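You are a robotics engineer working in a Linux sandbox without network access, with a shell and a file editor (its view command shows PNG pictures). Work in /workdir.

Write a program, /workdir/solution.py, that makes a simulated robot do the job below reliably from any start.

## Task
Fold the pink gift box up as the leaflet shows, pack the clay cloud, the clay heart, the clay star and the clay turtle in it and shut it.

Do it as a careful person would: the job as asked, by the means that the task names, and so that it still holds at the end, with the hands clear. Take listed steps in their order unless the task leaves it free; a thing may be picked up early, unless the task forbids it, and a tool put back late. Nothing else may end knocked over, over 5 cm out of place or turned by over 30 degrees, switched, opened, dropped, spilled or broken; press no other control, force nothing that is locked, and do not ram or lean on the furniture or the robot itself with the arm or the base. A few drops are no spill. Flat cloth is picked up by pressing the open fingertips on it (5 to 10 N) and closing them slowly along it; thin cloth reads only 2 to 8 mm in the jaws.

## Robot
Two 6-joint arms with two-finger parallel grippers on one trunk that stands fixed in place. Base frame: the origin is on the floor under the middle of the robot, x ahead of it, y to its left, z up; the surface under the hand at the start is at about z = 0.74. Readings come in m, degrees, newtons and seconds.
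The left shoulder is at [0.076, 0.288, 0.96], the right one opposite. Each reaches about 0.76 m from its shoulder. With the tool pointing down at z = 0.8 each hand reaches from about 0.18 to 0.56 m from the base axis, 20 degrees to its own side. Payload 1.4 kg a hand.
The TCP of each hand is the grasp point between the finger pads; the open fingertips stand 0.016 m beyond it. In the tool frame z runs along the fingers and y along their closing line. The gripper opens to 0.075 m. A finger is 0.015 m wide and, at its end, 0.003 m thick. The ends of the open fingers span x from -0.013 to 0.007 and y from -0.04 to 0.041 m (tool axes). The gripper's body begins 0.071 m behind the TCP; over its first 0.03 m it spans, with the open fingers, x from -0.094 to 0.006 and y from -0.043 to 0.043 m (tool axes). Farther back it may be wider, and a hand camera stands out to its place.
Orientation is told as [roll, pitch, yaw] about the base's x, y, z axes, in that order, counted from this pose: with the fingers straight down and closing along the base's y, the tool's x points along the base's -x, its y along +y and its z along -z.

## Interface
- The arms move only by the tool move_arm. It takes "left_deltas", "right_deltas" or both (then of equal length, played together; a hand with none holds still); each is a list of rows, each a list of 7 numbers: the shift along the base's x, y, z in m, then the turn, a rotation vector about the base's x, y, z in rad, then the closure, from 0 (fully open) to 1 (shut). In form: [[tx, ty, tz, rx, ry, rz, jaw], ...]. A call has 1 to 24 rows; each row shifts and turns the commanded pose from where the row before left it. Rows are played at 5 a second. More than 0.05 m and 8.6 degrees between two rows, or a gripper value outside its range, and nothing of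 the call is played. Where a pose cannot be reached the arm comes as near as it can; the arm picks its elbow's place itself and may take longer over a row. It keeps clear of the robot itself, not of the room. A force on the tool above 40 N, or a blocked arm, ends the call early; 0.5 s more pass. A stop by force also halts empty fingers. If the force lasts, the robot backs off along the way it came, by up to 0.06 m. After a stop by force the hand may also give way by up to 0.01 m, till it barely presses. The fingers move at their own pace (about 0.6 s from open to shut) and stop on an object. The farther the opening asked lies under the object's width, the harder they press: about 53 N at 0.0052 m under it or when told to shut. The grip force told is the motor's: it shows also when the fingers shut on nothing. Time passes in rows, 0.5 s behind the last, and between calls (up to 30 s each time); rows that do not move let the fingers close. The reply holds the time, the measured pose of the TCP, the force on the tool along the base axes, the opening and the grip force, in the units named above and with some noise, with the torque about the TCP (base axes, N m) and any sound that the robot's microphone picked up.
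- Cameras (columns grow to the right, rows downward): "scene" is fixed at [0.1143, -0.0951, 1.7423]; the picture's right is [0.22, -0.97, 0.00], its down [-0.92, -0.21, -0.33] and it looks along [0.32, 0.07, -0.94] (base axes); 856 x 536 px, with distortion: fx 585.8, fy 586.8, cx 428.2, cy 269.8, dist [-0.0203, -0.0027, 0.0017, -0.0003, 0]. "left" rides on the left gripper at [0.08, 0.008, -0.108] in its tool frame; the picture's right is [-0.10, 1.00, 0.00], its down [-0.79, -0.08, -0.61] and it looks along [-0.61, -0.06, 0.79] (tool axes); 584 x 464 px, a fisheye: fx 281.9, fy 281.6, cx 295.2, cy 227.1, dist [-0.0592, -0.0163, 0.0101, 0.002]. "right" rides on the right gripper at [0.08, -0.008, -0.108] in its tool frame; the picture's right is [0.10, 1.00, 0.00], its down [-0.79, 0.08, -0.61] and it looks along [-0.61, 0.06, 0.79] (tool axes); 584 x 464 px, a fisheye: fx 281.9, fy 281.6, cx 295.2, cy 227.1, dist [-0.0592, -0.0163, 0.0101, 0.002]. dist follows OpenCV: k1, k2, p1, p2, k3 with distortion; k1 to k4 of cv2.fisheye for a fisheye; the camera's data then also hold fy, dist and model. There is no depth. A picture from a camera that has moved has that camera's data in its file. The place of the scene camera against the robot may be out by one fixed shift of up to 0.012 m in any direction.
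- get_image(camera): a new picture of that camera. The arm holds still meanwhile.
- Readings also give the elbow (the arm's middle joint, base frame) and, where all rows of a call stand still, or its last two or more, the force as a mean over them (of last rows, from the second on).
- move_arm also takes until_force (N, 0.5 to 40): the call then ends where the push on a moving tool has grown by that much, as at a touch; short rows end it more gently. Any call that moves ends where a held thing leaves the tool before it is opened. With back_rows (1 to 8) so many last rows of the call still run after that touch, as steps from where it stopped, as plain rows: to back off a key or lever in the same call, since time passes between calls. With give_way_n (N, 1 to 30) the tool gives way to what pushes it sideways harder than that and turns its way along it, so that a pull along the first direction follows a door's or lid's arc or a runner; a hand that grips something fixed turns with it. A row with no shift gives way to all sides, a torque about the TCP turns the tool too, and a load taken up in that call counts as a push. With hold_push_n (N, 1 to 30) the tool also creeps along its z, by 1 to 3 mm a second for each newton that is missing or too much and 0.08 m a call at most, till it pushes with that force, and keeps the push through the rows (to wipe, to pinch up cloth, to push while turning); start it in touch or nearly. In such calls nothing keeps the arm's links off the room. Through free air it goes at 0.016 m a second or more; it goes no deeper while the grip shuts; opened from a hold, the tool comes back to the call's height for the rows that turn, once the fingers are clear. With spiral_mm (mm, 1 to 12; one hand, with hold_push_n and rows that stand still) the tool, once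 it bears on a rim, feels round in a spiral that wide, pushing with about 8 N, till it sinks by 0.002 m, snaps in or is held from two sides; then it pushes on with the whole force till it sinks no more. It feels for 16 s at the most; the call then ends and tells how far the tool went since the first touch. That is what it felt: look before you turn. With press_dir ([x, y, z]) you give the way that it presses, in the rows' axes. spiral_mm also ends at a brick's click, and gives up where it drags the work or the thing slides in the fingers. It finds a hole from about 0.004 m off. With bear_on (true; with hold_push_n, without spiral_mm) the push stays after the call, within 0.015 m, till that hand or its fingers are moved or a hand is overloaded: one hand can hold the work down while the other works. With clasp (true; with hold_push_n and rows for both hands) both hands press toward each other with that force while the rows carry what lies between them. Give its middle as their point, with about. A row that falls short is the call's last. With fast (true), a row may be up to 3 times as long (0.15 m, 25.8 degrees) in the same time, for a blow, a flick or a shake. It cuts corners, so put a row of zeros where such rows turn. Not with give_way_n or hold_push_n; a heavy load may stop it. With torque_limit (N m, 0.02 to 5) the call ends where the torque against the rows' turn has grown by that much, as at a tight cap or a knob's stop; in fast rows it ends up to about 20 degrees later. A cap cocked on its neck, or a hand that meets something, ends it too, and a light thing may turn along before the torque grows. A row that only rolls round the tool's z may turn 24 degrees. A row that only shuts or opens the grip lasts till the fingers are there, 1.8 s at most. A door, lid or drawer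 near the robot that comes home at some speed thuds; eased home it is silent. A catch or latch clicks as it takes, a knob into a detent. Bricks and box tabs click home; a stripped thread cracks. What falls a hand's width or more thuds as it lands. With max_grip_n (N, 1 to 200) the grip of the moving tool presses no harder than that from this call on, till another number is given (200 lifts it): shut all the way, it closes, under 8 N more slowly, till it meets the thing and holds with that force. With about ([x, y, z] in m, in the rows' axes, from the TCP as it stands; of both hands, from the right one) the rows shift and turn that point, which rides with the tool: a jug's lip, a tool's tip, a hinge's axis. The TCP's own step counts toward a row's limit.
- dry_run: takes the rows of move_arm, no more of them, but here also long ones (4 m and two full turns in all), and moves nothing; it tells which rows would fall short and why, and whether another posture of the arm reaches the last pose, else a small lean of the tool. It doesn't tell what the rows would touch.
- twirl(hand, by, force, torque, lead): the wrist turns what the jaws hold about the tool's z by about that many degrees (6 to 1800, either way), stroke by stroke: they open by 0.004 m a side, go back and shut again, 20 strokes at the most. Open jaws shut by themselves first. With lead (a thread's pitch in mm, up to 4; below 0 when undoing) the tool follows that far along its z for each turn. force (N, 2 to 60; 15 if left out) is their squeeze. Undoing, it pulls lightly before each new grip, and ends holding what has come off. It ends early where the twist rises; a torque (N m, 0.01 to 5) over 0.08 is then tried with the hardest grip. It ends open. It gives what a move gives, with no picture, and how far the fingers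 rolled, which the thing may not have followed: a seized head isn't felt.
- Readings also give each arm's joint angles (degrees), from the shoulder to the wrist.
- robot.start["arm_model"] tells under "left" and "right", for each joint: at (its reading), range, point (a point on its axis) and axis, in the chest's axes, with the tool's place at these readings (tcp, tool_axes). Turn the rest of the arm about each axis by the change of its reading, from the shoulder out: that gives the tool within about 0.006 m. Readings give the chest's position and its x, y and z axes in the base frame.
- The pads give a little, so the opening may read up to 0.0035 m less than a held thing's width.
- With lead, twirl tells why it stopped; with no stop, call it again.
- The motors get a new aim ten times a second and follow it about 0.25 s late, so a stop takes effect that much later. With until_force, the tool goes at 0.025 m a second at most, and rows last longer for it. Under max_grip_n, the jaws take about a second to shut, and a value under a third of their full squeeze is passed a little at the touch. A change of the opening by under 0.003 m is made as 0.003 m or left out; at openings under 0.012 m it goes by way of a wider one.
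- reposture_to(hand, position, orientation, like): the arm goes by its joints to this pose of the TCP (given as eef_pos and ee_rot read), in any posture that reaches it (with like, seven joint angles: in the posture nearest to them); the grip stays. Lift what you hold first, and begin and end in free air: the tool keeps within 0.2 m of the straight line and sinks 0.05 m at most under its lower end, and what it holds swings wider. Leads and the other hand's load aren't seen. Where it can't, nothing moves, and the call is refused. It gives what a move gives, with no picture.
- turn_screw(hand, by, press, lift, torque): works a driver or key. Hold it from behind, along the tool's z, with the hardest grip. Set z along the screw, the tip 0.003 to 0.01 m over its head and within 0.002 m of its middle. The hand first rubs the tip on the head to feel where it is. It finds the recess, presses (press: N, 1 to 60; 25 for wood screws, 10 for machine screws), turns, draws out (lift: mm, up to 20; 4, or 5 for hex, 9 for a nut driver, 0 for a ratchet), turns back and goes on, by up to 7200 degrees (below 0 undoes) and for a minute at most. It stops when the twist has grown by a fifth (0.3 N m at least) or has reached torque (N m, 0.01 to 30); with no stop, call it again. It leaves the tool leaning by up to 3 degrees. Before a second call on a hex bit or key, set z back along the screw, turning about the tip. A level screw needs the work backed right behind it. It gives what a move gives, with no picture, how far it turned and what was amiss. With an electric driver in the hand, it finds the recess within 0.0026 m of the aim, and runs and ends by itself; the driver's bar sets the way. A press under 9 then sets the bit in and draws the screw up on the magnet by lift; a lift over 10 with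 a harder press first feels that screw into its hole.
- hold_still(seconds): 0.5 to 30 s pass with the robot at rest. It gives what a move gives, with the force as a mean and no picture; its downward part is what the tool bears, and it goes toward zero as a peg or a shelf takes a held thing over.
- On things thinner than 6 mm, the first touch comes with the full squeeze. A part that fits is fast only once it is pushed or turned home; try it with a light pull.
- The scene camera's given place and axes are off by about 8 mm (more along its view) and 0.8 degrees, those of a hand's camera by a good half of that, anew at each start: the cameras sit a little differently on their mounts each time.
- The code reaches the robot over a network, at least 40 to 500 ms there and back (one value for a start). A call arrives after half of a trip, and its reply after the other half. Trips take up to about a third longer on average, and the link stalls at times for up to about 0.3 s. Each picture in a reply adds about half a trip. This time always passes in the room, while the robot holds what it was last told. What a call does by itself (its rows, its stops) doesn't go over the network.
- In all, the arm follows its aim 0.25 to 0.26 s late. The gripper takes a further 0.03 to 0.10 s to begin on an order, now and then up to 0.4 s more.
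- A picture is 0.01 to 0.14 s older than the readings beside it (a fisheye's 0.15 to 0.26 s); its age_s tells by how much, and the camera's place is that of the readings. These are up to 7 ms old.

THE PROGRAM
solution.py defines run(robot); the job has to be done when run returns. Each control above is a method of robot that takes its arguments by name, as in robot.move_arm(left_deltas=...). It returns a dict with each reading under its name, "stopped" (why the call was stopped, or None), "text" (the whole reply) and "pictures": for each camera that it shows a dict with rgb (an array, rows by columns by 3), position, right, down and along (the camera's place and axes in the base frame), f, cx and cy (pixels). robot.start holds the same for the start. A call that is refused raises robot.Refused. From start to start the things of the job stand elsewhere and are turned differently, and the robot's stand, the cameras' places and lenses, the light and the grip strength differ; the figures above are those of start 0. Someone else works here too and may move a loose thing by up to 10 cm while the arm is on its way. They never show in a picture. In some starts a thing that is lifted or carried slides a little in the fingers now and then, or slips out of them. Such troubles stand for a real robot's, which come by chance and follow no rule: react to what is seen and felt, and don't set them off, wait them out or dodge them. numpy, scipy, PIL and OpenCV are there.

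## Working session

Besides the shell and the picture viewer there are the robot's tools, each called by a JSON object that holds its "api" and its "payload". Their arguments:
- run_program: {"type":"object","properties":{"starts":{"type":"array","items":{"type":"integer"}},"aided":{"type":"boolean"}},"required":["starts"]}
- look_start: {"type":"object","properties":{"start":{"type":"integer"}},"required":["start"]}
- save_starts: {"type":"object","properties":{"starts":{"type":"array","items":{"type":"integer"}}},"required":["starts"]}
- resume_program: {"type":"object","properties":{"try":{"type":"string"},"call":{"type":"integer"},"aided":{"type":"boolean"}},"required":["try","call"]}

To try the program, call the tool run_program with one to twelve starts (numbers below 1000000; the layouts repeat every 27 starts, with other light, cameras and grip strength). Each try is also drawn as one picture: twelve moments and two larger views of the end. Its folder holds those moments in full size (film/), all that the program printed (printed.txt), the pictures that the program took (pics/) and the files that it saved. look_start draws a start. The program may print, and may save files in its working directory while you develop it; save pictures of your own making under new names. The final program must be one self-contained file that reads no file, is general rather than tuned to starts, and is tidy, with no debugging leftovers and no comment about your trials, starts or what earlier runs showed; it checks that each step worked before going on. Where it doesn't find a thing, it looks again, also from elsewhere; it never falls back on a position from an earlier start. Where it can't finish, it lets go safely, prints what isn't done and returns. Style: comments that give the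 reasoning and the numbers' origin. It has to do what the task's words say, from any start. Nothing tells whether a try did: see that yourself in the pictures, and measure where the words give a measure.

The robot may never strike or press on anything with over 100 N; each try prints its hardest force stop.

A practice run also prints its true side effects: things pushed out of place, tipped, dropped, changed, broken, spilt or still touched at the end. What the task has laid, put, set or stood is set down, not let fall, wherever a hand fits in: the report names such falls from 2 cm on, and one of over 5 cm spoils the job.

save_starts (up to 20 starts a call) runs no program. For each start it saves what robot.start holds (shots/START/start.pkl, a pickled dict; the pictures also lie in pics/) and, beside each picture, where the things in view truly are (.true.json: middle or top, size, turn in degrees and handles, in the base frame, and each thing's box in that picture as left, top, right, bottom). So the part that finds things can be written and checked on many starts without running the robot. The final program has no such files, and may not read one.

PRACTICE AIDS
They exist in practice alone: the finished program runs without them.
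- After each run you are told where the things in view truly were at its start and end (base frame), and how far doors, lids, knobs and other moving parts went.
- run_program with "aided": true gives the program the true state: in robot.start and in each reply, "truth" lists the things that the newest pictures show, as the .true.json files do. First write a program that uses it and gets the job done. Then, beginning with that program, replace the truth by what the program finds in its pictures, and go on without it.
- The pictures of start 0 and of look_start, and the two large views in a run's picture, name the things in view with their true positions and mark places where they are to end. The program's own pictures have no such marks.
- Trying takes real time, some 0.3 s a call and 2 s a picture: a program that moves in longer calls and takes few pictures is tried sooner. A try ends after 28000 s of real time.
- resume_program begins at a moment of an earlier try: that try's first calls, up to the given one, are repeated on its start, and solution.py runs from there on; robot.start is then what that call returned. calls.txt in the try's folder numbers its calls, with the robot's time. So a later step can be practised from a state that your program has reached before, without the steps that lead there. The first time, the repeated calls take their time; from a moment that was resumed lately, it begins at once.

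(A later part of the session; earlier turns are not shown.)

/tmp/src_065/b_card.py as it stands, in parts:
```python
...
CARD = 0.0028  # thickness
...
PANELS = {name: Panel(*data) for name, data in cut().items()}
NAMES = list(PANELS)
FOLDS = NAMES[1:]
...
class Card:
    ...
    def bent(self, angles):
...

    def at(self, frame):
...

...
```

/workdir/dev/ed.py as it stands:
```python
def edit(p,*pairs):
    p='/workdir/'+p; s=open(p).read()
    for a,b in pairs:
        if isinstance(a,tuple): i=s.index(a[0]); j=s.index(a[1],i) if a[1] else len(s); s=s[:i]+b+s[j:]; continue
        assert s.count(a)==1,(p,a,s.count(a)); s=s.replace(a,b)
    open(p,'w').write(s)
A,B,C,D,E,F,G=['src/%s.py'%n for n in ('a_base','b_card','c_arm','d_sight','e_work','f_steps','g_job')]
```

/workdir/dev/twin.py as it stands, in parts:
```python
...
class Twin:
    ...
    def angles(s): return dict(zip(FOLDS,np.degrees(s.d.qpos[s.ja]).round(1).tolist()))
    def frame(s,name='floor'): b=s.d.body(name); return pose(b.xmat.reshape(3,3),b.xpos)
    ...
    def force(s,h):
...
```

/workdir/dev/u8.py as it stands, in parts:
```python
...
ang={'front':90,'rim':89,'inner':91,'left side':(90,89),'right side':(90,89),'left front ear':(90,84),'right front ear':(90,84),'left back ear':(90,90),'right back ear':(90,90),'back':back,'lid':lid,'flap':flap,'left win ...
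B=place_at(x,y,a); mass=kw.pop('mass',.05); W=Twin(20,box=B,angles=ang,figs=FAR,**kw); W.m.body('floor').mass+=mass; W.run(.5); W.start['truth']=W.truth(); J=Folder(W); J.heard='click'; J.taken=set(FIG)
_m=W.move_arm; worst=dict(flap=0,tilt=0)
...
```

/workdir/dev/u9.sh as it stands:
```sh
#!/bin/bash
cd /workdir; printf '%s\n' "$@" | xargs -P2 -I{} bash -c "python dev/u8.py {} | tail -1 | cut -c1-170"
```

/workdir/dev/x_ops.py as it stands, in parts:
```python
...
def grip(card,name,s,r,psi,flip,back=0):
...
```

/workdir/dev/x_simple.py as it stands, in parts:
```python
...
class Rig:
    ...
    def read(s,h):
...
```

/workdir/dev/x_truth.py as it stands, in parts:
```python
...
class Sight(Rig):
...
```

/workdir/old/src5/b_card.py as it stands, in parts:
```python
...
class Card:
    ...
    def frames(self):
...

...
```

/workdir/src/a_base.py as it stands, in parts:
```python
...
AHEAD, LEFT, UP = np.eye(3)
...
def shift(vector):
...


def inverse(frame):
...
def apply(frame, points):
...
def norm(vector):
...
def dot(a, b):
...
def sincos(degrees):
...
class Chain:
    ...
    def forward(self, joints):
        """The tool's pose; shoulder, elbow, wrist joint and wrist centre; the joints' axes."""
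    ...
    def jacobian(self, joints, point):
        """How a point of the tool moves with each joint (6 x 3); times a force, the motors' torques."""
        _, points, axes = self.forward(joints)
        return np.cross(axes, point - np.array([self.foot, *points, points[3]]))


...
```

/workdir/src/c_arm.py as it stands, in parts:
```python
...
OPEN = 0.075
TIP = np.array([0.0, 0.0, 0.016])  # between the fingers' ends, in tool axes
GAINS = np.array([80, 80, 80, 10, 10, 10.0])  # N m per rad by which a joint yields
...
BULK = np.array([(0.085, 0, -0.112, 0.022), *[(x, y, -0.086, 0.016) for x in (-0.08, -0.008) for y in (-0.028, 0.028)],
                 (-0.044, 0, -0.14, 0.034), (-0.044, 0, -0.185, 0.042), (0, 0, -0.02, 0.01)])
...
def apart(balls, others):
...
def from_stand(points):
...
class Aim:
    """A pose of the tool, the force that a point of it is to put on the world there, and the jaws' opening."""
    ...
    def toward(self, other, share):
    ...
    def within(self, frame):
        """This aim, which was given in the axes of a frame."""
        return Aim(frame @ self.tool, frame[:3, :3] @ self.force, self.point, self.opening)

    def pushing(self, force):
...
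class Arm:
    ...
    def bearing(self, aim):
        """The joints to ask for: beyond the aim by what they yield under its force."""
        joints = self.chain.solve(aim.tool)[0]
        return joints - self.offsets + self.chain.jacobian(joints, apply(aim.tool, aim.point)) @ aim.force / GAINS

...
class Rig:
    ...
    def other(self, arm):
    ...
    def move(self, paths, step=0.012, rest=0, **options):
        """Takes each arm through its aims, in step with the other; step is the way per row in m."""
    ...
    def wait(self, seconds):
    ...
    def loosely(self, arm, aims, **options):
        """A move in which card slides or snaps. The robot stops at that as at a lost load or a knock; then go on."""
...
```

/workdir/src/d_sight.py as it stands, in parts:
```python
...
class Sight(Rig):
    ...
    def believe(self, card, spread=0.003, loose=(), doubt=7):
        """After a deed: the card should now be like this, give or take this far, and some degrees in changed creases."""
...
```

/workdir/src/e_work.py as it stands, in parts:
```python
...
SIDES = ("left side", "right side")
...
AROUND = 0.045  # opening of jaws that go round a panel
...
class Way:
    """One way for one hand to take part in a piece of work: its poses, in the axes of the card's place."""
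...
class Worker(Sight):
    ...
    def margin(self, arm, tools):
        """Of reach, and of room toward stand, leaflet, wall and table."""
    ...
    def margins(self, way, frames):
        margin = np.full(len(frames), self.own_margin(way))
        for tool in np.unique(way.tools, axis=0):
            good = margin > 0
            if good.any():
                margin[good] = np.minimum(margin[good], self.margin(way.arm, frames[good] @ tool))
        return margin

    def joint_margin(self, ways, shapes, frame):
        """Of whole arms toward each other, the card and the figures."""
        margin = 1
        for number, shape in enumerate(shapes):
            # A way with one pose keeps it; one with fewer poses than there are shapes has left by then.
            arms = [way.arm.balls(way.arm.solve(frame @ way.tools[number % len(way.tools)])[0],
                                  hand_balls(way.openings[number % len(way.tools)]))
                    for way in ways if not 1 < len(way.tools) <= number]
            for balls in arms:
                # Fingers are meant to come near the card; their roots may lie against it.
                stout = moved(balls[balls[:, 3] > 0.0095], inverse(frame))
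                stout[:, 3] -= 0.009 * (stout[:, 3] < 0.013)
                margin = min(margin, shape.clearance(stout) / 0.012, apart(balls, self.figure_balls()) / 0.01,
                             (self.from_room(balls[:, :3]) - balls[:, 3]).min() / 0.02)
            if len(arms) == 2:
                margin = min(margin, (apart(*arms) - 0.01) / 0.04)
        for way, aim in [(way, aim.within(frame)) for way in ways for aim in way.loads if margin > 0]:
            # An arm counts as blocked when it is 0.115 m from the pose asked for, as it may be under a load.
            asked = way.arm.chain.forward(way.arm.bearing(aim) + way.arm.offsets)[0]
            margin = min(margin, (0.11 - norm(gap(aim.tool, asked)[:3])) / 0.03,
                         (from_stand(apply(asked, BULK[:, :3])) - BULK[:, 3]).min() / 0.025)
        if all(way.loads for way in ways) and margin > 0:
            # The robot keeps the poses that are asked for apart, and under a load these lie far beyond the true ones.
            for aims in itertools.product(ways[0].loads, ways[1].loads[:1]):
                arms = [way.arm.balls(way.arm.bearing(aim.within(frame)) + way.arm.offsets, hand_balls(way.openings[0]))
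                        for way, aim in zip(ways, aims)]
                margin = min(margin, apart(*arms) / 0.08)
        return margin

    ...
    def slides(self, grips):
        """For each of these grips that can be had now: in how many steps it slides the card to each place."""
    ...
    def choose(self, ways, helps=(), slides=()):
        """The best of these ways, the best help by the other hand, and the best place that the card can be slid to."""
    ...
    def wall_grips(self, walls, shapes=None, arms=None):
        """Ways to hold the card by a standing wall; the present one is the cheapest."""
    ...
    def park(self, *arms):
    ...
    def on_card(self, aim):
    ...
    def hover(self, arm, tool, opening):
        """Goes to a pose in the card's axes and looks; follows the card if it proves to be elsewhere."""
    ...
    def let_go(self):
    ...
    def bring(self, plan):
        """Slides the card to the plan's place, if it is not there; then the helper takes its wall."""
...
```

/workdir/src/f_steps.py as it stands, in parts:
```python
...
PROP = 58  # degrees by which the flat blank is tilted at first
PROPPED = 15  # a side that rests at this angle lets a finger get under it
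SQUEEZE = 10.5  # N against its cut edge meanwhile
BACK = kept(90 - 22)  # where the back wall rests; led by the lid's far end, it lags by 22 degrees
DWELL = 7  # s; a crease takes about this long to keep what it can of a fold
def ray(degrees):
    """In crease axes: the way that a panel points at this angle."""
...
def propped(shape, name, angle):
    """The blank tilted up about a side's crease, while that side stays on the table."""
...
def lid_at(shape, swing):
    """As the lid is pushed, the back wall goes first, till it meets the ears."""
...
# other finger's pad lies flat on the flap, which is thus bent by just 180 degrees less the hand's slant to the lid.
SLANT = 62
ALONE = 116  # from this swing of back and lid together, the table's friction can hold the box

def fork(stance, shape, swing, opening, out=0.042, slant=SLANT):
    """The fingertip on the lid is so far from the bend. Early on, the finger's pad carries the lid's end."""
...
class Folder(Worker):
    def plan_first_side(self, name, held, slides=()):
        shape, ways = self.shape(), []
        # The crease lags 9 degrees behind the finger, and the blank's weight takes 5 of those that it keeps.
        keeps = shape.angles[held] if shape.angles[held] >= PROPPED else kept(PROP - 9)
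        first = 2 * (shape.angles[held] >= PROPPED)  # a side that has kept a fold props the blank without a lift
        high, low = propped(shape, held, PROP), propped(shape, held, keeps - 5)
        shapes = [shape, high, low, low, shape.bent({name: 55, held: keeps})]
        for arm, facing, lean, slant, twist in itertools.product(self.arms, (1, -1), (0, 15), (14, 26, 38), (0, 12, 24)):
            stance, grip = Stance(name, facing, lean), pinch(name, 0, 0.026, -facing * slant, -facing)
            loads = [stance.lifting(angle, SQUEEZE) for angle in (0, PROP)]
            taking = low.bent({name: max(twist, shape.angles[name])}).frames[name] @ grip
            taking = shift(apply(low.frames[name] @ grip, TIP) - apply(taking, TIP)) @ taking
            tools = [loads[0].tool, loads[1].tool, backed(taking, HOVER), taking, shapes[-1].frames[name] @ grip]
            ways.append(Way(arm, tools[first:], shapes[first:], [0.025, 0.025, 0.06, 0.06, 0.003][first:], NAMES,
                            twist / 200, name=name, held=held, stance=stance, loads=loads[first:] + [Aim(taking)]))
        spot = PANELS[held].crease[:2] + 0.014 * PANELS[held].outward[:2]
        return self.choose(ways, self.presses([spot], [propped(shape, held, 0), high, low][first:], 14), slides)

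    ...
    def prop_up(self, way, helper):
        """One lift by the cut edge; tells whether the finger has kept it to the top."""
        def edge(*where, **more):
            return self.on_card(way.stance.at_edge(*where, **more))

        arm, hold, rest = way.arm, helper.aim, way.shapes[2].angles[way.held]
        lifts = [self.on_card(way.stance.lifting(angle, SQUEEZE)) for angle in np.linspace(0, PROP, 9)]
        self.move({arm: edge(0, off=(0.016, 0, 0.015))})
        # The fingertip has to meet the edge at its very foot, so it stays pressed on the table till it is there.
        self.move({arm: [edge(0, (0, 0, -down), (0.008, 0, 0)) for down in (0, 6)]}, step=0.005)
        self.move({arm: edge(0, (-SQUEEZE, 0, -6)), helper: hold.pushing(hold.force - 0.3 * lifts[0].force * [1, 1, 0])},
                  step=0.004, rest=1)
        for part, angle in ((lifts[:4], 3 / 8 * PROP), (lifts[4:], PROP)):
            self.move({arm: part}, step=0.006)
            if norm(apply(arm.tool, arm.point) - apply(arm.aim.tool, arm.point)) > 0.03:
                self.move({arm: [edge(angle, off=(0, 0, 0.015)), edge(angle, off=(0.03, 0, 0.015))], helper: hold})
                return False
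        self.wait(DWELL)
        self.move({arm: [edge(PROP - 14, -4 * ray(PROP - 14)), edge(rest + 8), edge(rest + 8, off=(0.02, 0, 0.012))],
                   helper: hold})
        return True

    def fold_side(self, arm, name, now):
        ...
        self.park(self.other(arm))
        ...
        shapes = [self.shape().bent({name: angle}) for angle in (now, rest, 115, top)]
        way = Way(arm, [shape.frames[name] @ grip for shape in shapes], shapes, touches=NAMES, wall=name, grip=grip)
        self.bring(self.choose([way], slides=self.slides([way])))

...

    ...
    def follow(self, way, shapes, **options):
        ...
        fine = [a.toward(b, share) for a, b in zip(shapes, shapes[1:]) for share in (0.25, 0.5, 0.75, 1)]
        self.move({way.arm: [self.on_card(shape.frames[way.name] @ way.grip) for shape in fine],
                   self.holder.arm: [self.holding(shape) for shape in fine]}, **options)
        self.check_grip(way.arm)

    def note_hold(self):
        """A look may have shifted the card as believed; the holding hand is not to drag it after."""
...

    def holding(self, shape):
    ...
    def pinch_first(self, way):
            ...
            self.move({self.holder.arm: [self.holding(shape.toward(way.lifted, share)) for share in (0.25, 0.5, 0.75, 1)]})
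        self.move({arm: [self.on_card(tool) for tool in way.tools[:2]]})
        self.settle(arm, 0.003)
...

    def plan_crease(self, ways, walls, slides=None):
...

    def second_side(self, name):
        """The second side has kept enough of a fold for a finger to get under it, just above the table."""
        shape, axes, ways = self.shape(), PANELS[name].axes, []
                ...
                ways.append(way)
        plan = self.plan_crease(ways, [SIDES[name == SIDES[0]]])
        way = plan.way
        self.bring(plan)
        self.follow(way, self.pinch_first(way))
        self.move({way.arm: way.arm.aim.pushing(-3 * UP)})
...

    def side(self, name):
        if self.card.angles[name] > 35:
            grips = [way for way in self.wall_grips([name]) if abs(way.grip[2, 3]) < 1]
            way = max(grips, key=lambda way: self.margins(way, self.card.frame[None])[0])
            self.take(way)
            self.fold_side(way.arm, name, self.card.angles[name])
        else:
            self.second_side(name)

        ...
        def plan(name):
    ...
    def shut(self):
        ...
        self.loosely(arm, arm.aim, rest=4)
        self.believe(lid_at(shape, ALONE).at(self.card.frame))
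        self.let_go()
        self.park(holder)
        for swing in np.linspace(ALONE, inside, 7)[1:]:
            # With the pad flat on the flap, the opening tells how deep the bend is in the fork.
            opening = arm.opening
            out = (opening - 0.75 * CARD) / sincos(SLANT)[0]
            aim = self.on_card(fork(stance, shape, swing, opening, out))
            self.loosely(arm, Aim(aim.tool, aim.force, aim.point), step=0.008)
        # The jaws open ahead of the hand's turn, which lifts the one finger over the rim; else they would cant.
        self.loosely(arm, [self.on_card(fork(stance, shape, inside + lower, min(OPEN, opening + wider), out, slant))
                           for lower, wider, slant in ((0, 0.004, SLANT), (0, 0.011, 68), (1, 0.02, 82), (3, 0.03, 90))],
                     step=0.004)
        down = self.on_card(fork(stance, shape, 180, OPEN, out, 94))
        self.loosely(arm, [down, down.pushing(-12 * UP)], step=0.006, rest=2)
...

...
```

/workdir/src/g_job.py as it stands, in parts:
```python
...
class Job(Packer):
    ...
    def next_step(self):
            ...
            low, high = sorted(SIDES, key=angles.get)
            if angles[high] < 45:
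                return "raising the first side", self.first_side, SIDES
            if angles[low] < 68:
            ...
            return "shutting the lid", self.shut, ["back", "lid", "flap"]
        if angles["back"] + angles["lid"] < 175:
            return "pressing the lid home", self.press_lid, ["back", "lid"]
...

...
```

```bash
cd /workdir; python - <<'E'
exec(open('dev/ed.py').read())
edit(A,("""        return np.cross(axes, point - np.array([self.foot, *points, points[3]]))""",
"""        pivots = np.concatenate([self.foot + 0 * points[..., :1, :], points, points[..., 3:, :]], -2)
        return np.cross(axes, point[..., None, :] - pivots)"""))
edit(C,("""        return Aim(frame @ self.tool, frame[:3, :3] @ self.force, self.point, self.opening)""",
"""        return Aim(frame @ self.tool, frame[..., :3, :3] @ self.force, self.point, self.opening)"""),
("""        return joints - self.offsets + self.chain.jacobian(joints, apply(aim.tool, aim.point)) @ aim.force / GAINS""",
"""        torques = dot(self.chain.jacobian(joints, apply(aim.tool, aim.point)), aim.force[..., None, :])
        return joints - self.offsets + torques / GAINS"""))
edit(E,(("        for way, aim in [(way, aim.within(frame))","        if all(way.loads"),""),
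("        if all(way.loads for way in ways) and margin > 0:","        if len(ways) == 2 and all(way.loads for way in ways) and margin > 0:"),
("""                margin[good] = np.minimum(margin[good], self.margin(way.arm, frames[good] @ tool))
""","""                margin[good] = np.minimum(margin[good], self.margin(way.arm, frames[good] @ tool))
        for load in way.loads:
            good = margin > 0
            if good.any() and load.force.any():
                # Under a load the pose asked for lies beyond the true one. The robot keeps that one off its stand,
                # and counts the arm as blocked when the two are 0.115 m apart.
                aim = load.within(frames[good])
                asked = way.arm.chain.forward(way.arm.bearing(aim) + way.arm.offsets)[0]
                margin[good] = np.min([margin[good], (0.11 - norm((asked - aim.tool)[:, :3, 3])) / 0.03,
                                       (from_stand(apply(asked, BULK[:, :3])) - BULK[:, 3]).min(-1) / 0.025], 0)
"""))
edit(F,("PROPPED = 15  # a side that rests at this angle lets a finger get under it\n","PROPPED = 20  # a side that rests at this angle props the blank up far enough\nSCOOPED = 15  # and at this one it lets a finger get under it\n"),
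("propped(shape, held, keeps - 5)","propped(shape, held, min(keeps - 6, 17))"),
("        # The crease lags 9 degrees behind the finger, and the blank's weight takes 5 of those that it keeps.","        # The crease lags 9 degrees behind the finger, and the blank's weight takes 6 of those that it keeps."),
(("        way = Way(arm, [shape.frames[name] @ grip for shape in shapes], shapes, touches=NAMES, wall=name, grip=grip)","        self.wait(DWELL)\n        back = aims"),
"""        # The hand's body can go no lower than to the top angle, but a side that leans out lifts its ears into the rim's
        # way. So the jaws open a little, and the upper fingertip presses the side on, till its edge is on the lower one.
        axes = PANELS[name].axes
        out = apply(inverse(axes) @ grip, TIP + np.outer([-0.009, 0.006], AHEAD))[:, 0].min()
        opening = CARD + (0.051 - out) * sincos(deepest - top)[0]
        lower = out * (ray(deepest) - ray(top)) + (opening - CARD) / 2 * ray(top + 90)
        tools = [shape.frames[name] @ grip for shape in shapes]
        pressing = Aim(shift(axes[:3, :3] @ lower) @ tools[-1], axes[:3, :3] @ (24 * ray(deepest + 104)), opening=opening)
        way = Way(arm, tools, shapes, touches=NAMES, wall=name, grip=grip, loads=[pressing])
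        self.bring(self.choose([way], slides=self.slides([way])))

        def aims(first, last, down):
            return [Aim(self.card.bent({name: angle}).frames[name] @ grip, -down * UP, opening=0)
                    for angle in np.linspace(first, last, 9)[1:]]

        self.move({arm: aims(now, top, 3)})
        self.loosely(arm, self.on_card(pressing), step=0.003, rest=2)
"""),
("""        self.move({way.arm: [self.on_card(shape.frames[way.name] @ way.grip) for shape in fine],
                   self.holder.arm: [self.holding(shape) for shape in fine]}, **options)
""","""        self.move({way.arm: [self.on_card(shape.frames[way.name] @ way.grip) for shape in fine]} | self.holding(fine),
                  **options)
"""),
(("    def note_hold(self):","        self.move({arm: [self.on_card(tool) for tool in way.tools[:2]]})"),
'''    def holding(self, shapes):
        """The path of the holding hand, if there is one."""
        holder = self.holder
        return {holder.arm: [self.on_card(Aim(shape.frames[holder.wall] @ holder.actual,
                                              -3 * UP * (shape.frame[2, 2] > 0.999))) for shape in shapes]} if holder else {}

    def pinch_first(self, way):
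        """Takes a panel between the fingers; gives the shapes that it is to go through from there."""
        arm, holder, shape = way.arm, self.holder, self.shape()
        if holder:
            self.move({holder.arm: holder.arm.aim.pushing(-3 * UP)})
        self.hover(arm, way.tools[0], OPEN if way.lifted else AROUND)
        if holder:
            # The look may have shifted the card as believed; the holding hand is not to drag it after.
            holder.actual = inverse(self.card.frames[holder.wall]) @ holder.arm.aim.tool
        if way.lifted:
            # A panel that lies on the table is got at by tilting the card with the holding hand.
            self.move(self.holding([shape.toward(way.lifted, share) for share in (0.25, 0.5, 0.75, 1)]))
'''),
('''        """The second side has kept enough of a fold for a finger to get under it, just above the table."""''',
'''        """This side has kept enough of a fold for a finger to get under it, just above the table."""'''),
("""        plan = self.plan_crease(ways, [SIDES[name == SIDES[0]]])
        way = plan.way
        self.bring(plan)
""","""        plan = self.plan_crease(ways, [side for side in SIDES if self.card.angles[side] > 45])
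        way = plan.way
        self.bring(plan)
        if not plan.helper:
            self.park(self.other(way.arm))
"""),
("    def second_side(self, name):","    def scoop(self, name):"),("            self.second_side(name)","            self.scoop(name)"),
("""            grips = [way for way in self.wall_grips([name]) if abs(way.grip[2, 3]) < 1]
            way = max(grips, key=lambda way: self.margins(way, self.card.frame[None])[0])
""","""            way = max(self.wall_grips([name]), key=lambda way: self.margins(way, self.card.frame[None])[0])
"""),
("SLANT = 62\n","SLANT = 68\n"))
edit(G,("            if angles[high] < 45:\n","            if angles[high] < 45 and angles[low] < SCOOPED:\n"),
("angles[\"lid\"] < 175:","angles[\"lid\"] < 177:"))
E
grep -n "second_side\|note_hold" dev/*.py src/*.py | cut -c1-120; cat dev/tj.sh; grep -n "kw\b" dev/u8.py | head -3 | cut -c1-80
for s in 62 68 72; do sed -i "s/^SLANT = .*/SLANT = $s/" src/f_steps.py; echo S $s; dev/u9.sh "0.43 -0.02 72" "0.41 -0.1 71 seed=1" "0.43 -0.02 72 dz=-5" "0.43 -0.02 72 dz=5 dx=4"; done;  sed -i "s/^SLANT = .*/SLANT = 68/" src/f_steps.py
```

```text
#!/bin/sh
# tj.sh "starts" opts : twin runs, two at a time
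cd /workdir; S="$1"; shift; for n in $S; do echo $n; done | xargs -P 2 -I{} sh -c "timeout 540 python dev/tj.py {} $* > /tmp/o{}.txt 2>&1; cat /tmp/o{}.txt | tail -5"
3:x,y,a=map(float,sys.argv[1:4]); kw=dict(err=.7,seed=0)|{k:float(v) for k,v in 
4:verbose=kw.pop('v',0); flap=kw.pop('flap',75); wing=kw.pop('wing',93); back=kw
6:B=place_at(x,y,a); mass=kw.pop('mass',.05); W=Twin(20,box=B,angles=ang,figs=FA
S 62
S 68
S 72Traceback (most recent call last):
  File "/workdir/dev/u8.py", line 15, in <module>
    try: J.shut(); W.run(2)
         ~~~~~~^^
  File "src/f_steps.py", line 456, in shut
    plan = self.choose(ways, self.wall_grips(["front"], shapes[:5]), self.any_slides())
                                                                     ~~~~~~~~~~~~~~~^^
  File "src/e_work.py", line 263, in any_slides
    walls = ["front"] * self.locked + [name for name in SIDES if self.card.angles[name] > 45]
                        ^^^^^^^^^^^
AttributeError: 'Folder' object has no attribute 'locked'. Did you mean: 'lock'?
Traceback (most recent call last):
  File "/workdir/dev/u8.py", line 15, in <module>
    try: J.shut(); W.run(2)
         ~~~~~~^^
  File "src/f_steps.py", line 456, in shut
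    plan = self.choose(ways, self.wall_grips(["front"], shapes[:5]), self.any_slides())
                                                                     ~~~~~~~~~~~~~~~^^
  File "src/e_work.py", line 263, in any_slides
    walls = ["front"] * self.locked + [name for name in SIDES if self.card.angles[name] > 45]
                        ^^^^^^^^^^^
AttributeError: 'Folder' object has no attribute 'locked'. Did you mean: 'lock'?
Traceback (most recent call last):
  File "/workdir/dev/u8.py", line 15, in <module>
    try: J.shut(); W.run(2)
         ~~~~~~^^
  File "src/f_steps.py", line 456, in shut
    plan = self.choose(ways, self.wall_grips(["front"], shapes[:5]), self.any_slides())
                                                                     ~~~~~~~~~~~~~~~^^
  File "src/e_work.py", line 263, in any_slides
    walls = ["front"] * self.locked + [name for name in SIDES if self.card.angles[name] > 45]
                        ^^^^^^^^^^^
AttributeError: 'Folder' object has no attribute 'locked'. Did you mean: 'lock'?
Traceback (most recent call last):
  File "/workdir/dev/u8.py", line 15, in <module>
    try: J.shut(); W.run(2)
         ~~~~~~^^
  File "src/f_steps.py", line 456, in shut
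    plan = self.choose(ways, self.wall_grips(["front"], shapes[:5]), self.any_slides())
                                                                     ~~~~~~~~~~~~~~~^^
  File "src/e_work.py", line 263, in any_slides
    walls = ["front"] * self.locked + [name for name in SIDES if self.card.angles[name] > 45]
                        ^^^^^^^^^^^
AttributeError: 'Folder' object has no attribute 'locked'. Did you mean: 'lock'?
Traceback (most recent call last):
  File "/workdir/dev/u8.py", line 15, in <module>
    try: J.shut(); W.run(2)
         ~~~~~~^^
  File "src/f_steps.py", line 456, in shut
    plan = self.choose(ways, self.wall_grips(["front"], shapes[:5]), self.any_slides())
                                                                     ~~~~~~~~~~~~~~~^^
  File "src/e_work.py", line 263, in any_slides
    walls = ["front"] * self.locked + [name for name in SIDES if self.card.angles[name] > 45]
                        ^^^^^^^^^^^
AttributeError: 'Folder' object has no attribute 'locked'. Did you mean: 'lock'?
Traceback (most recent call last):
  File "/workdir/dev/u8.py", line 15, in <module>
    try: J.shut(); W.run(2)
         ~~~~~~^^
  File "src/f_steps.py", line 456, in shut
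    plan = self.choose(ways, self.wall_grips(["front"], shapes[:5]), self.any_slides())
                                                                     ~~~~~~~~~~~~~~~^^
  File "src/e_work.py", line 263, in any_slides
    walls = ["front"] * self.locked + [name for name in SIDES if self.card.angles[name] > 45]
                        ^^^^^^^^^^^
AttributeError: 'Folder' object has no attribute 'locked'. Did you mean: 'lock'?
Traceback (most recent call last):
  File "/workdir/dev/u8.py", line 15, in <module>
    try: J.shut(); W.run(2)
         ~~~~~~^^
  File "src/f_steps.py", line 456, in shut
    plan = self.choose(ways, self.wall_grips(["front"], shapes[:5]), self.any_slides())
                                                                     ~~~~~~~~~~~~~~~^^
  File "src/e_work.py", line 263, in any_slides
    walls = ["front"] * self.locked + [name for name in SIDES if self.card.angles[name] > 45]
                        ^^^^^^^^^^^
AttributeError: 'Folder' object has no attribute 'locked'. Did you mean: 'lock'?
Traceback (most recent call last):
  File "/workdir/dev/u8.py", line 15, in <module>
    try: J.shut(); W.run(2)
         ~~~~~~^^
  File "src/f_steps.py", line 456, in shut
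    plan = self.choose(ways, self.wall_grips(["front"], shapes[:5]), self.any_slides())
                                                                     ~~~~~~~~~~~~~~~^^
  File "src/e_work.py", line 263, in any_slides
    walls = ["front"] * self.locked + [name for name in SIDES if self.card.angles[name] > 45]
                        ^^^^^^^^^^^
AttributeError: 'Folder' object has no attribute 'locked'. Did you mean: 'lock'?
Traceback (most recent call last):
  File "/workdir/dev/u8.py", line 15, in <module>
    try: J.shut(); W.run(2)
         ~~~~~~^^
  File "src/f_steps.py", line 456, in shut
    plan = self.choose(ways, self.wall_grips(["front"], shapes[:5]), self.any_slides())
                                                                     ~~~~~~~~~~~~~~~^^
  File "src/e_work.py", line 263, in any_slides
    walls = ["front"] * self.locked + [name for name in SIDES if self.card.angles[name] > 45]
                        ^^^^^^^^^^^
AttributeError: 'Folder' object has no attribute 'locked'. Did you mean: 'lock'?
Traceback (most recent call last):
  File "/workdir/dev/u8.py", line 15, in <module>
    try: J.shut(); W.run(2)
         ~~~~~~^^
  File "src/f_steps.py", line 456, in shut
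    plan = self.choose(ways, self.wall_grips(["front"], shapes[:5]), self.any_slides())
                                                                     ~~~~~~~~~~~~~~~^^
  File "src/e_work.py", line 263, in any_slides
    walls = ["front"] * self.locked + [name for name in SIDES if self.card.angles[name] > 45]
                        ^^^^^^^^^^^
AttributeError: 'Folder' object has no attribute 'locked'. Did you mean: 'lock'?
Traceback (most recent call last):
  File "/workdir/dev/u8.py", line 15, in <module>
    try: J.shut(); W.run(2)
         ~~~~~~^^
  File "src/f_steps.py", line 456, in shut
    plan = self.choose(ways, self.wall_grips(["front"], shapes[:5]), self.any_slides())
                                                                     ~~~~~~~~~~~~~~~^^
  File "src/e_work.py", line 263, in any_slides
    walls = ["front"] * self.locked + [name for name in SIDES if self.card.angles[name] > 45]
                        ^^^^^^^^^^^
AttributeError: 'Folder' object has no attribute 'locked'. Did you mean: 'lock'?
Traceback (most recent call last):
  File "/workdir/dev/u8.py", line 15, in <module>
    try: J.shut(); W.run(2)
         ~~~~~~^^
  File "src/f_steps.py", line 456, in shut
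    plan = self.choose(ways, self.wall_grips(["front"], shapes[:5]), self.any_slides())
                                                                     ~~~~~~~~~~~~~~~^^
  File "src/e_work.py", line 263, in any_slides
    walls = ["front"] * self.locked + [name for name in SIDES if self.card.angles[name] > 45]
                        ^^^^^^^^^^^
AttributeError: 'Folder' object has no attribute 'locked'. Did you mean: 'lock'?
```

```bash
cd /workdir; grep -n "class Sight" dev/*.py | cut -c1-150; grep -n "d_sight\|x_sight\|x_true" dev/*.py | cut -c1-170; cat dev/tw.py | cut -c1-220 | head -30
```

```text
dev/x_truth.py:7:class Sight(Rig):
dev/ed.py:7:A,B,C,D,E,F,G=['src/%s.py'%n for n in ('a_base','b_card','c_arm','d_sight','e_work','f_steps','g_job')]
dev/p1.py:3:for f in ('src/a_base.py','src/b_card.py','src/c_arm.py','src/d_sight.py'): exec(compile(open(f).read(),f,'exec'))
dev/tj.py:5:for _f in ('c_arm','d_sight','e_work','f_steps','g_job'): exec(compile(open(f'/workdir/src/{_f}.py').read(),_f,'exec'))
import time,sys,traceback
exec(open('/workdir/dev/twin.py').read())
for _f in ('src/c_arm.py','dev/x_truth.py','src/e_work.py','src/f_steps.py'): exec(compile(open('/workdir/'+_f).read(),_f,'exec'))
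np.set_printoptions(suppress=True,linewidth=200,precision=3)
FAR={'cloud':(.22,.42,0),'heart':(.28,.42,0),'star':(.34,.42,0),'turtle':(.40,.42,0)}
def short(k): return ''.join(w[0] for w in k.split()) if ' ' in k else k
_choose=Worker.choose; CPU=[0]
def choose(s,*a,**k):
    t=time.time()
    try: return _choose(s,*a,**k)
    except Trouble:
        if os.environ.get('WHY'): why(s,*a,**k)
        raise
    finally: CPU[0]+=time.time()-t
Worker.choose=choose
_bring=Worker.bring
def bring(s,p):
    w,h,f=p.way,p.helper,p.frame
    m=[round(float(s.margins(x,f[None])[0]),2) for x in (w,h) if x]+[round(float(s.joint_margin([w,h] if h else [w],w.shapes,f)),2)]
    print('    plan',getattr(w,'name',''),w.arm.name,flat_place(f).round(2),'score %.2f'%p.score,m,'cost %.2f'%w.cost,h and (h.wall,round(h.cost,2)),'%.1fs'%CPU[0]); CPU[0]=0; _bring(s,p)
Worker.bring=bring
def state(W): return ' '.join('%s=%.0f'%(short(k),a) for k,a in W.angles().items() if abs(a)>3)
def steps(J):
    other=lambda: min(SIDES,key=J.card.angles.get)
    ears=lambda: J.ears([k for k in FOLDS if 'ear' in k and J.card.angles[k]<60])
    return [('side1',J.first_side),('side2',lambda:J.side(other()))]+[('ear',ears)]*4+[('raise',J.raise_front),('front',J.front),('back',J.back)]+[(short(n),lambda n=n,t=t:J.lid_flap(n,t)) for n,t in (('left wing',143),(
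def play(W,J,first=0,last=99):
    for k,f in steps(J)[first:last+1]:
        c=W.calls
        try: f()
```

```bash
cd /workdir; python - <<'E'
s=open('dev/x_truth.py').read()
s=s.replace("class Sight(Rig):\n","TRAY=[n for n in FOLDS if n.endswith(('side','front ear','front','rim','inner'))]\nclass Sight(Rig):\n    locked=property(lambda s:'click' in s.heard)\n")
open('dev/x_truth.py','w').write(s)
open('dev/u9.sh','w').write('''#!/bin/bash
cd /workdir; printf '%s\\n' "$@" | xargs -P2 -I{} bash -c "python dev/u8.py {} 2>&1 | tail -1 | cut -c1-170"
''')
E
for s in 62 68 72; do sed -i "s/^SLANT = .*/SLANT = $s/" src/f_steps.py; echo S $s; dev/u9.sh "0.43 -0.02 72" "0.41 -0.1 71 seed=1" "0.43 -0.02 72 dz=-5" "0.43 -0.02 72 dz=5 dx=4"; done;  sed -i "s/^SLANT = .*/SLANT = 68/" src/f_steps.py; python dev/u8.py 0.43 -0.02 72 v=1 2>&1 | cut -c1-220 | tail -16
```

```text
S 62
AttributeError: 'Folder' object has no attribute 'picture'
AttributeError: 'Folder' object has no attribute 'picture'
AttributeError: 'Folder' object has no attribute 'picture'
AttributeError: 'Folder' object has no attribute 'picture'
S 68
AttributeError: 'Folder' object has no attribute 'picture'
AttributeError: 'Folder' object has no attribute 'picture'
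AttributeError: 'Folder' object has no attribute 'picture'
AttributeError: 'Folder' object has no attribute 'picture'
S 72
0.41 -0.1 71 seed=1 -> 90.8 72.3 113.7 {'flap': 114.1, 'tilt': 1} [ 1. -5. -1.] 
AttributeError: 'Folder' object has no attribute 'picture'
AttributeError: 'Folder' object has no attribute 'picture'
AttributeError: 'Folder' object has no attribute 'picture'
27 b 88 l 89 f 90 [-1. -9.  2.] t0 [(-95, 84), (-20, 79)] op 75 {'inner|flap': 1.3, 'lwing|lback ear': 0.7, 'rwing|rback ear': 0.7}
28 b 88 l 89 f 90 [-1. -9.  2.] t0 [(253, 210), (320, 210)] op 75 {'inner|flap': 1.3, 'lwing|lback ear': 0.7, 'rwing|rback ear': 0.7}
Traceback (most recent call last):
  File "/workdir/dev/u8.py", line 15, in <module>
    try: J.shut(); W.run(2)
         ~~~~~~^^
  File "src/f_steps.py", line 484, in shut
    self.check_lid()
    ~~~~~~~~~~~~~~^^
  File "src/f_steps.py", line 501, in check_lid
    self.look_round()
    ~~~~~~~~~~~~~~~^^
  File "src/e_work.py", line 310, in look_round
    pictures, before = [self.picture(None)], (self.state.copy(), self.covariance.copy())
                        ^^^^^^^^^^^^
AttributeError: 'Folder' object has no attribute 'picture'
```

```bash
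cd /workdir; sed -i "s/J=Folder(W); J.heard/J=Folder(W); J.check_lid=lambda:0; J.heard/" dev/u8.py
for s in 62 68 72; do sed -i "s/^SLANT = .*/SLANT = $s/" src/f_steps.py; echo S $s; dev/u9.sh "0.43 -0.02 72" "0.41 -0.1 71 seed=1" "0.43 -0.02 72 dz=-5" "0.43 -0.02 72 dz=5 dx=4"; done;  sed -i "s/^SLANT = .*/SLANT = 68/" src/f_steps.py; python dev/u8.py 0.43 -0.02 72 v=1 2>&1 | cut -c1-220 | tail -19
```

```text
S 62
0.43 -0.02 72 -> 87.7 88.7 90.2 {'flap': 123.1, 'tilt': 1} [-1. -6.  2.] 
0.41 -0.1 71 seed=1 -> 87.7 88.9 90.0 {'flap': 122.4, 'tilt': 1} [-3. -5.  1.] 
0.43 -0.02 72 dz=5 dx=4 -> 86.0 75.5 74.7 {'flap': 126.5, 'tilt': 1} [-1. -6.  1.] 
0.43 -0.02 72 dz=-5 -> 87.7 88.7 90.2 {'flap': 121.3, 'tilt': 1} [ 1. -4.  1.] 
S 68
0.43 -0.02 72 -> 87.7 88.8 90.1 {'flap': 117.3, 'tilt': 1} [-2. -5.  2.] 
0.41 -0.1 71 seed=1 -> 87.7 88.8 90.1 {'flap': 117.6, 'tilt': 1} [ 2. -7. -1.] 
0.43 -0.02 72 dz=-5 -> 87.7 88.7 90.2 {'flap': 116.2, 'tilt': 1} [ 0. -4.  1.] 
0.43 -0.02 72 dz=5 dx=4 -> 86.0 75.7 74.8 {'flap': 121.0, 'tilt': 1} [-2. -4.  1.] 
S 72
0.43 -0.02 72 -> 86.3 77.3 74.8 {'flap': 114.0, 'tilt': 1} [ 1. -7.  0.] 
0.41 -0.1 71 seed=1 -> 90.8 72.3 113.7 {'flap': 114.1, 'tilt': 1} [ 1. -5. -1.] 
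0.43 -0.02 72 dz=5 dx=4 -> 86.0 75.3 74.8 {'flap': 118.3, 'tilt': 1} [ 2. -6. -0.] 
0.43 -0.02 72 dz=-5 -> 86.6 80.3 94.1 {'flap': 133.9, 'tilt': 1} [  5. -21.  -1.] 
    plan  left [ 0.43 -0.02 72.  ] score 0.47 [1.0, 1.0, 0.7] cost 0.08 ('front', 0.15) 1.9s
11 b 91 l 21 f 75 [ 0. -7.  1.] t0 [(-13, 207), (42, 156)] op 75 {'lid|lfinger1': 2.5, 'rfinger1|inner': 48.5, 'front|rfinger-1': 50.0, 'back|lback ear': 1.1, 'back|rback ear': 1.1}
12 b 91 l 20 f 117 [-0. -8.  1.] t0 [(14, 185), (44, 158)] op 41 {'lid|lfinger1': 8.6, 'lfinger-1|flap': 12.1, 'rfinger1|inner': 48.8, 'front|rfinger-1': 50.1}
13 b 91 l 20 f 117 [-0. -8.  1.] t0 [(14, 185), (44, 158)] op 40 {'lid|lfinger1': 10.7, 'lfinger-1|flap': 15.1, 'rfinger1|inner': 49.4, 'front|rfinger-1': 50.5}
14 b 91 l 20 f 117 [-0. -8.  1.] t0 [(-83, 26), (-73, 26)] op 10 {'lid|lfinger1': 11.0, 'lfinger-1|flap': 14.4, 'rfinger1|inner': 49.9, 'front|rfinger-1': 50.3}
15 b 91 l 20 f 117 [-0. -8.  1.] t0 [(-91, 27), (-61, 27)] op 30 {'lid|lfinger1': 10.7, 'lfinger-1|flap': 14.5}
16 b 91 l 20 f 117 [ 0. -8.  1.] t0 [(-87, 71), (-57, 71)] op 30 {'lid|lfinger1': 10.5, 'lfinger-1|flap': 14.5}
17 b 91 l 20 f 117 [ 0. -8.  1.] t0 [(-346, 210), (-316, 210)] op 30 {'lid|lfinger1': 10.4, 'lfinger-1|flap': 14.6}
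18 b 91 l 28 f 117 [ 0. -8.  1.] t0 [(-5, 174), (29, 152)] op 40 {'lid|lfinger1': 10.9, 'lfinger-1|flap': 13.8, 'back|lback ear': 0.9, 'back|rback ear': 0.9}
19 b 91 l 37 f 117 [ 1. -8.  2.] t0 [(-22, 160), (14, 143)] op 39 {'lid|lfinger1': 11.6, 'lfinger-1|flap': 10.8, 'back|lback ear': 0.9, 'back|rback ear': 0.9}
20 b 91 l 46 f 117 [ 1. -9.  2.] t0 [(-37, 143), (1, 132)] op 39 {'lid|lfinger1': 11.6, 'lfinger-1|flap': 12.8}
21 b 91 l 55 f 117 [ 1. -9.  2.] t0 [(-49, 124), (-10, 119)] op 40 {'lid|lfinger1': 12.1, 'lfinger-1|flap': 13.3}
22 b 91 l 64 f 117 [ 1. -9.  2.] t0 [(-59, 103), (-20, 104)] op 40 {'lid|lfinger1': 12.6, 'lfinger-1|flap': 13.1}
23 b 90 l 73 f 116 [ 2. -9.  2.] t0 [(-65, 80), (-26, 88)] op 40 {'lid|lfinger1': 12.7, 'lfinger-1|flap': 12.7}
24 b 87 l 82 f 94 [ 1. -9.  2.] t0 [(-88, 86), (-19, 77)] op 70 {'lid|lfinger1': 3.9, 'inner|flap': 1.8, 'lwing|lback ear': 0.7, 'rwing|rback ear': 0.7}
25 b 88 l 94 f 85 [-1. -9.  2.] t0 [(-97, 57), (-22, 52)] op 75 {'lid|lfinger1': 10.1, 'floor|flap': 4.6, 'lid|lback ear': 7.6, 'lid|rback ear': 7.8}
27 b 88 l 89 f 90 [-1. -9.  2.] t0 [(-95, 84), (-20, 79)] op 75 {'inner|flap': 1.3, 'lwing|lback ear': 0.7, 'rwing|rback ear': 0.7}
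0.43 -0.02 72 v=1 -> 87.7 88.8 90.1 {'flap': 117.3, 'tilt': 1} [-2. -5.  2.] 
```

```bash
cd /workdir; python - <<'E'
exec(open('dev/ed.py').read())
edit(F,(("        self.believe(lid_at(shape, ALONE).at(self.card.frame))","        # The jaws open ahead of the hand's turn"),
'''        self.believe(lid_at(shape, ALONE).at(self.card.frame))
        self.let_go()
        self.park(holder)
        more = 0
        for swing in [*np.linspace(ALONE, inside, 7), inside]:
            # With the pad flat on the flap, the opening tells how deep the bend is in the fork.
            opening = arm.opening
            out = (opening - 0.75 * CARD) / sincos(SLANT)[0]
            aim = self.on_card(fork(stance, shape, swing, opening, out))
            onward = lid_at(self.card, swing).axes("lid")[:3, 2]
            self.loosely(arm, Aim(aim.tool, aim.force + more * onward, aim.point), step=0.008)
            # The squeeze also turns the lid back, and the arm yields to that by some 4 mm for each N.
            more = np.clip(more + (apply(aim.tool, aim.point) - apply(arm.tool, aim.point)) @ onward / 0.005, 0, 5)
'''))
E
for s in 66 70; do sed -i "s/^SLANT = .*/SLANT = $s/" src/f_steps.py; echo S $s; dev/u9.sh "0.43 -0.02 72" "0.41 -0.1 71 seed=1" "0.43 -0.02 72 dz=-5" "0.43 -0.02 72 dz=5 dx=4" "0.43 -0.02 72 dx=-5"  "0.43 -0.02 72 dx=5 dz=-4"; done;  sed -i "s/^SLANT = .*/SLANT = 68/" src/f_steps.py; python dev/u8.py 0.43 -0.02 72 v=1 2>&1 | cut -c1-220 | tail -13
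```

```text
S 66
0.41 -0.1 71 seed=1 -> 87.7 88.9 90.0 {'flap': 118.0, 'tilt': 1} [-3. -5.  1.] 
0.43 -0.02 72 -> 87.7 88.8 90.1 {'flap': 119.2, 'tilt': 1} [-1. -7.  1.] 
0.43 -0.02 72 dz=-5 -> 87.7 88.8 90.1 {'flap': 117.9, 'tilt': 1} [-1. -5.  0.] 
0.43 -0.02 72 dz=5 dx=4 -> 87.7 88.9 90.0 {'flap': 122.8, 'tilt': 1} [-3. -5.  0.] 
0.43 -0.02 72 dx=-5 -> 87.7 88.7 90.1 {'flap': 116.6, 'tilt': 1} [-1. -8.  2.] 
0.43 -0.02 72 dx=5 dz=-4 -> 87.7 88.9 90.0 {'flap': 120.6, 'tilt': 1} [-1. -5.  0.] 
S 70
0.43 -0.02 72 -> 87.7 88.8 90.1 {'flap': 115.5, 'tilt': 1} [ 2. -7. -0.] 
0.41 -0.1 71 seed=1 -> 87.7 88.8 90.1 {'flap': 115.3, 'tilt': 1} [ 2. -8. -1.] 
0.43 -0.02 72 dz=-5 -> 87.7 88.8 90.1 {'flap': 114.0, 'tilt': 1} [ 3. -6. -0.] 
0.43 -0.02 72 dz=5 dx=4 -> 85.9 75.0 74.9 {'flap': 119.6, 'tilt': 1} [ 0. -6. -1.] 
0.43 -0.02 72 dx=-5 -> 87.7 88.8 90.1 {'flap': 113.4, 'tilt': 1} [ 2. -8. -0.] 
0.43 -0.02 72 dx=5 dz=-4 -> 87.7 88.8 90.1 {'flap': 116.8, 'tilt': 1} [ 2. -6. -1.] 
17 b 91 l 20 f 117 [ 0. -8.  1.] t0 [(-346, 210), (-316, 210)] op 30 {'lid|lfinger1': 10.4, 'lfinger-1|flap': 14.6}
18 b 91 l 20 f 117 [ 0. -8.  1.] t0 [(14, 185), (44, 158)] op 41 {'lid|lfinger1': 10.1, 'lfinger-1|flap': 14.5}
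19 b 91 l 29 f 117 [ 0. -8.  1.] t0 [(-5, 173), (28, 151)] op 40 {'lid|lfinger1': 11.0, 'lfinger-1|flap': 13.4, 'back|lback ear': 1.0, 'back|rback ear': 1.0}
20 b 91 l 38 f 117 [ 1. -8.  1.] t0 [(-23, 158), (14, 142)] op 40 {'lid|lfinger1': 13.1, 'lfinger-1|flap': 13.0, 'back|lback ear': 0.9, 'back|rback ear': 0.9}
21 b 91 l 47 f 116 [ 1. -9.  1.] t0 [(-39, 141), (0, 130)] op 40 {'lid|lfinger1': 16.0, 'lfinger-1|flap': 13.3, 'back|lback ear': 0.8, 'back|rback ear': 0.8}
22 b 91 l 57 f 115 [ 1. -9.  1.] t0 [(-53, 119), (-12, 115)] op 41 {'lid|lfinger1': 17.0, 'lfinger-1|flap': 12.7}
23 b 91 l 68 f 113 [ 1. -9.  1.] t0 [(-63, 95), (-22, 96)] op 42 {'lid|lfinger1': 16.0, 'lfinger-1|flap': 12.5}
24 b 90 l 79 f 111 [ 1. -9.  1.] t0 [(-69, 70), (-27, 78)] op 42 {'lid|lfinger1': 15.6, 'lfinger-1|flap': 11.3}
25 b 90 l 79 f 111 [ 1. -9.  1.] t0 [(-68, 70), (-27, 78)] op 42 {'lid|lfinger1': 13.2, 'lfinger-1|flap': 12.4}
26 b 87 l 82 f 94 [ -0. -10.   1.] t0 [(-87, 85), (-15, 76)] op 72 {'lid|lfinger1': 3.9, 'inner|flap': 1.8, 'lwing|lback ear': 0.9, 'rwing|rback ear': 0.9}
27 b 88 l 94 f 85 [ -0. -10.   1.] t0 [(-94, 57), (-19, 52)] op 75 {'lid|lfinger1': 10.5, 'floor|flap': 4.5, 'lid|lback ear': 8.3, 'lid|rback ear': 8.3}
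29 b 88 l 89 f 90 [ -0. -10.   1.] t0 [(-92, 84), (-18, 79)] op 75 {'inner|flap': 1.3, 'lwing|lback ear': 0.7, 'rwing|rback ear': 0.7}
0.43 -0.02 72 v=1 -> 87.7 88.8 90.1 {'flap': 117.2, 'tilt': 1} [-1. -6.  1.] 
```

```bash
cd /workdir; python - <<'E'
exec(open('dev/ed.py').read())
edit(F,("((0, 0.004, SLANT), (0, 0.011, 68), (1, 0.02, 82), (3, 0.03, 90))","((1, 0.004, SLANT), (2, 0.011, 74), (4, 0.02, 84), (7, 0.03, 90))"))
E
python dev/u8.py 0.43 -0.02 72 dz=5 dx=4 v=1 2>&1 | cut -c1-220 | tail -7;  dev/u9.sh "0.43 -0.02 72 dz=8 dx=4" "0.43 -0.02 72 dz=5 dx=8"  "0.43 -0.02 72 dz=-8" "0.43 -0.02 72 dz=-5 dx=-6" "0.43 -0.02 72 dz=-6 dx=6" "0.43 -0.02 72 dz=6 dx=-6" "0.4 -0.05 -20" "0.45 0.0 -100" "0.42 0.05 150"
```

```text
23 b 91 l 65 f 115 [ 1. -9.  0.] t0 [(-61, 101), (-23, 102)] op 38 {'lid|lfinger1': 16.1, 'lfinger-1|flap': 11.5}
24 b 88 l 78 f 114 [ 1. -9.  0.] t0 [(-65, 76), (-27, 83)] op 38 {'lid|lfinger1': 14.7, 'lfinger-1|flap': 12.5}
25 b 88 l 79 f 114 [ 1. -9.  0.] t0 [(-65, 76), (-27, 83)] op 38 {'lid|lfinger1': 12.8, 'lfinger-1|flap': 11.4}
26 b 87 l 83 f 93 [ 1. -9.  0.] t0 [(-85, 77), (-17, 74)] op 68 {'lid|lfinger1': 3.8, 'inner|flap': 1.8}
27 b 88 l 94 f 85 [-2. -8.  0.] t0 [(-93, 57), (-19, 52)] op 75 {'lid|lfinger1': 9.2, 'floor|flap': 3.8, 'lid|lback ear': 8.3, 'lid|rback ear': 8.3}
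29 b 88 l 89 f 90 [-2. -8.  0.] t0 [(-95, 89), (-20, 84)] op 75 {'inner|flap': 1.3, 'lwing|lback ear': 0.7, 'rwing|rback ear': 0.7}
0.43 -0.02 72 dz=5 dx=4 v=1 -> 87.7 88.7 90.2 {'flap': 120.8, 'tilt': 1} [-3. -4.  0.] 
0.43 -0.02 72 dz=5 dx=8 -> 87.7 88.8 90.1 {'flap': 123.0, 'tilt': 1} [-2. -4. -0.] 
0.43 -0.02 72 dz=8 dx=4 -> 87.0 72.2 75.3 {'flap': 122.0, 'tilt': 1} [-2. -7. -0.] 
0.43 -0.02 72 dz=-8 -> 86.9 82.0 93.8 {'flap': 133.8, 'tilt': 1} [ -2. -14.  -1.] 
0.43 -0.02 72 dz=-5 dx=-6 -> 87.7 88.8 90.1 {'flap': 113.2, 'tilt': 1} [-0. -6.  1.] 
0.43 -0.02 72 dz=6 dx=-6 -> 87.7 88.5 90.3 {'flap': 116.9, 'tilt': 1} [-4. -7.  1.] 
0.43 -0.02 72 dz=-6 dx=6 -> 87.7 88.9 90.0 {'flap': 118.8, 'tilt': 1} [ 0. -4. -0.] 
0.45 0.0 -100 -> 87.7 88.9 90.0 {'flap': 116.7, 'tilt': 1} [ 1.  7. -0.] 
0.4 -0.05 -20 -> 87.7 88.9 90.0 {'flap': 116.6, 'tilt': 3} [5. 7. 0.] 
0.42 0.05 150 -> 87.7 88.9 90.0 {'flap': 117.0, 'tilt': 2} [7. 8. 0.] 
```

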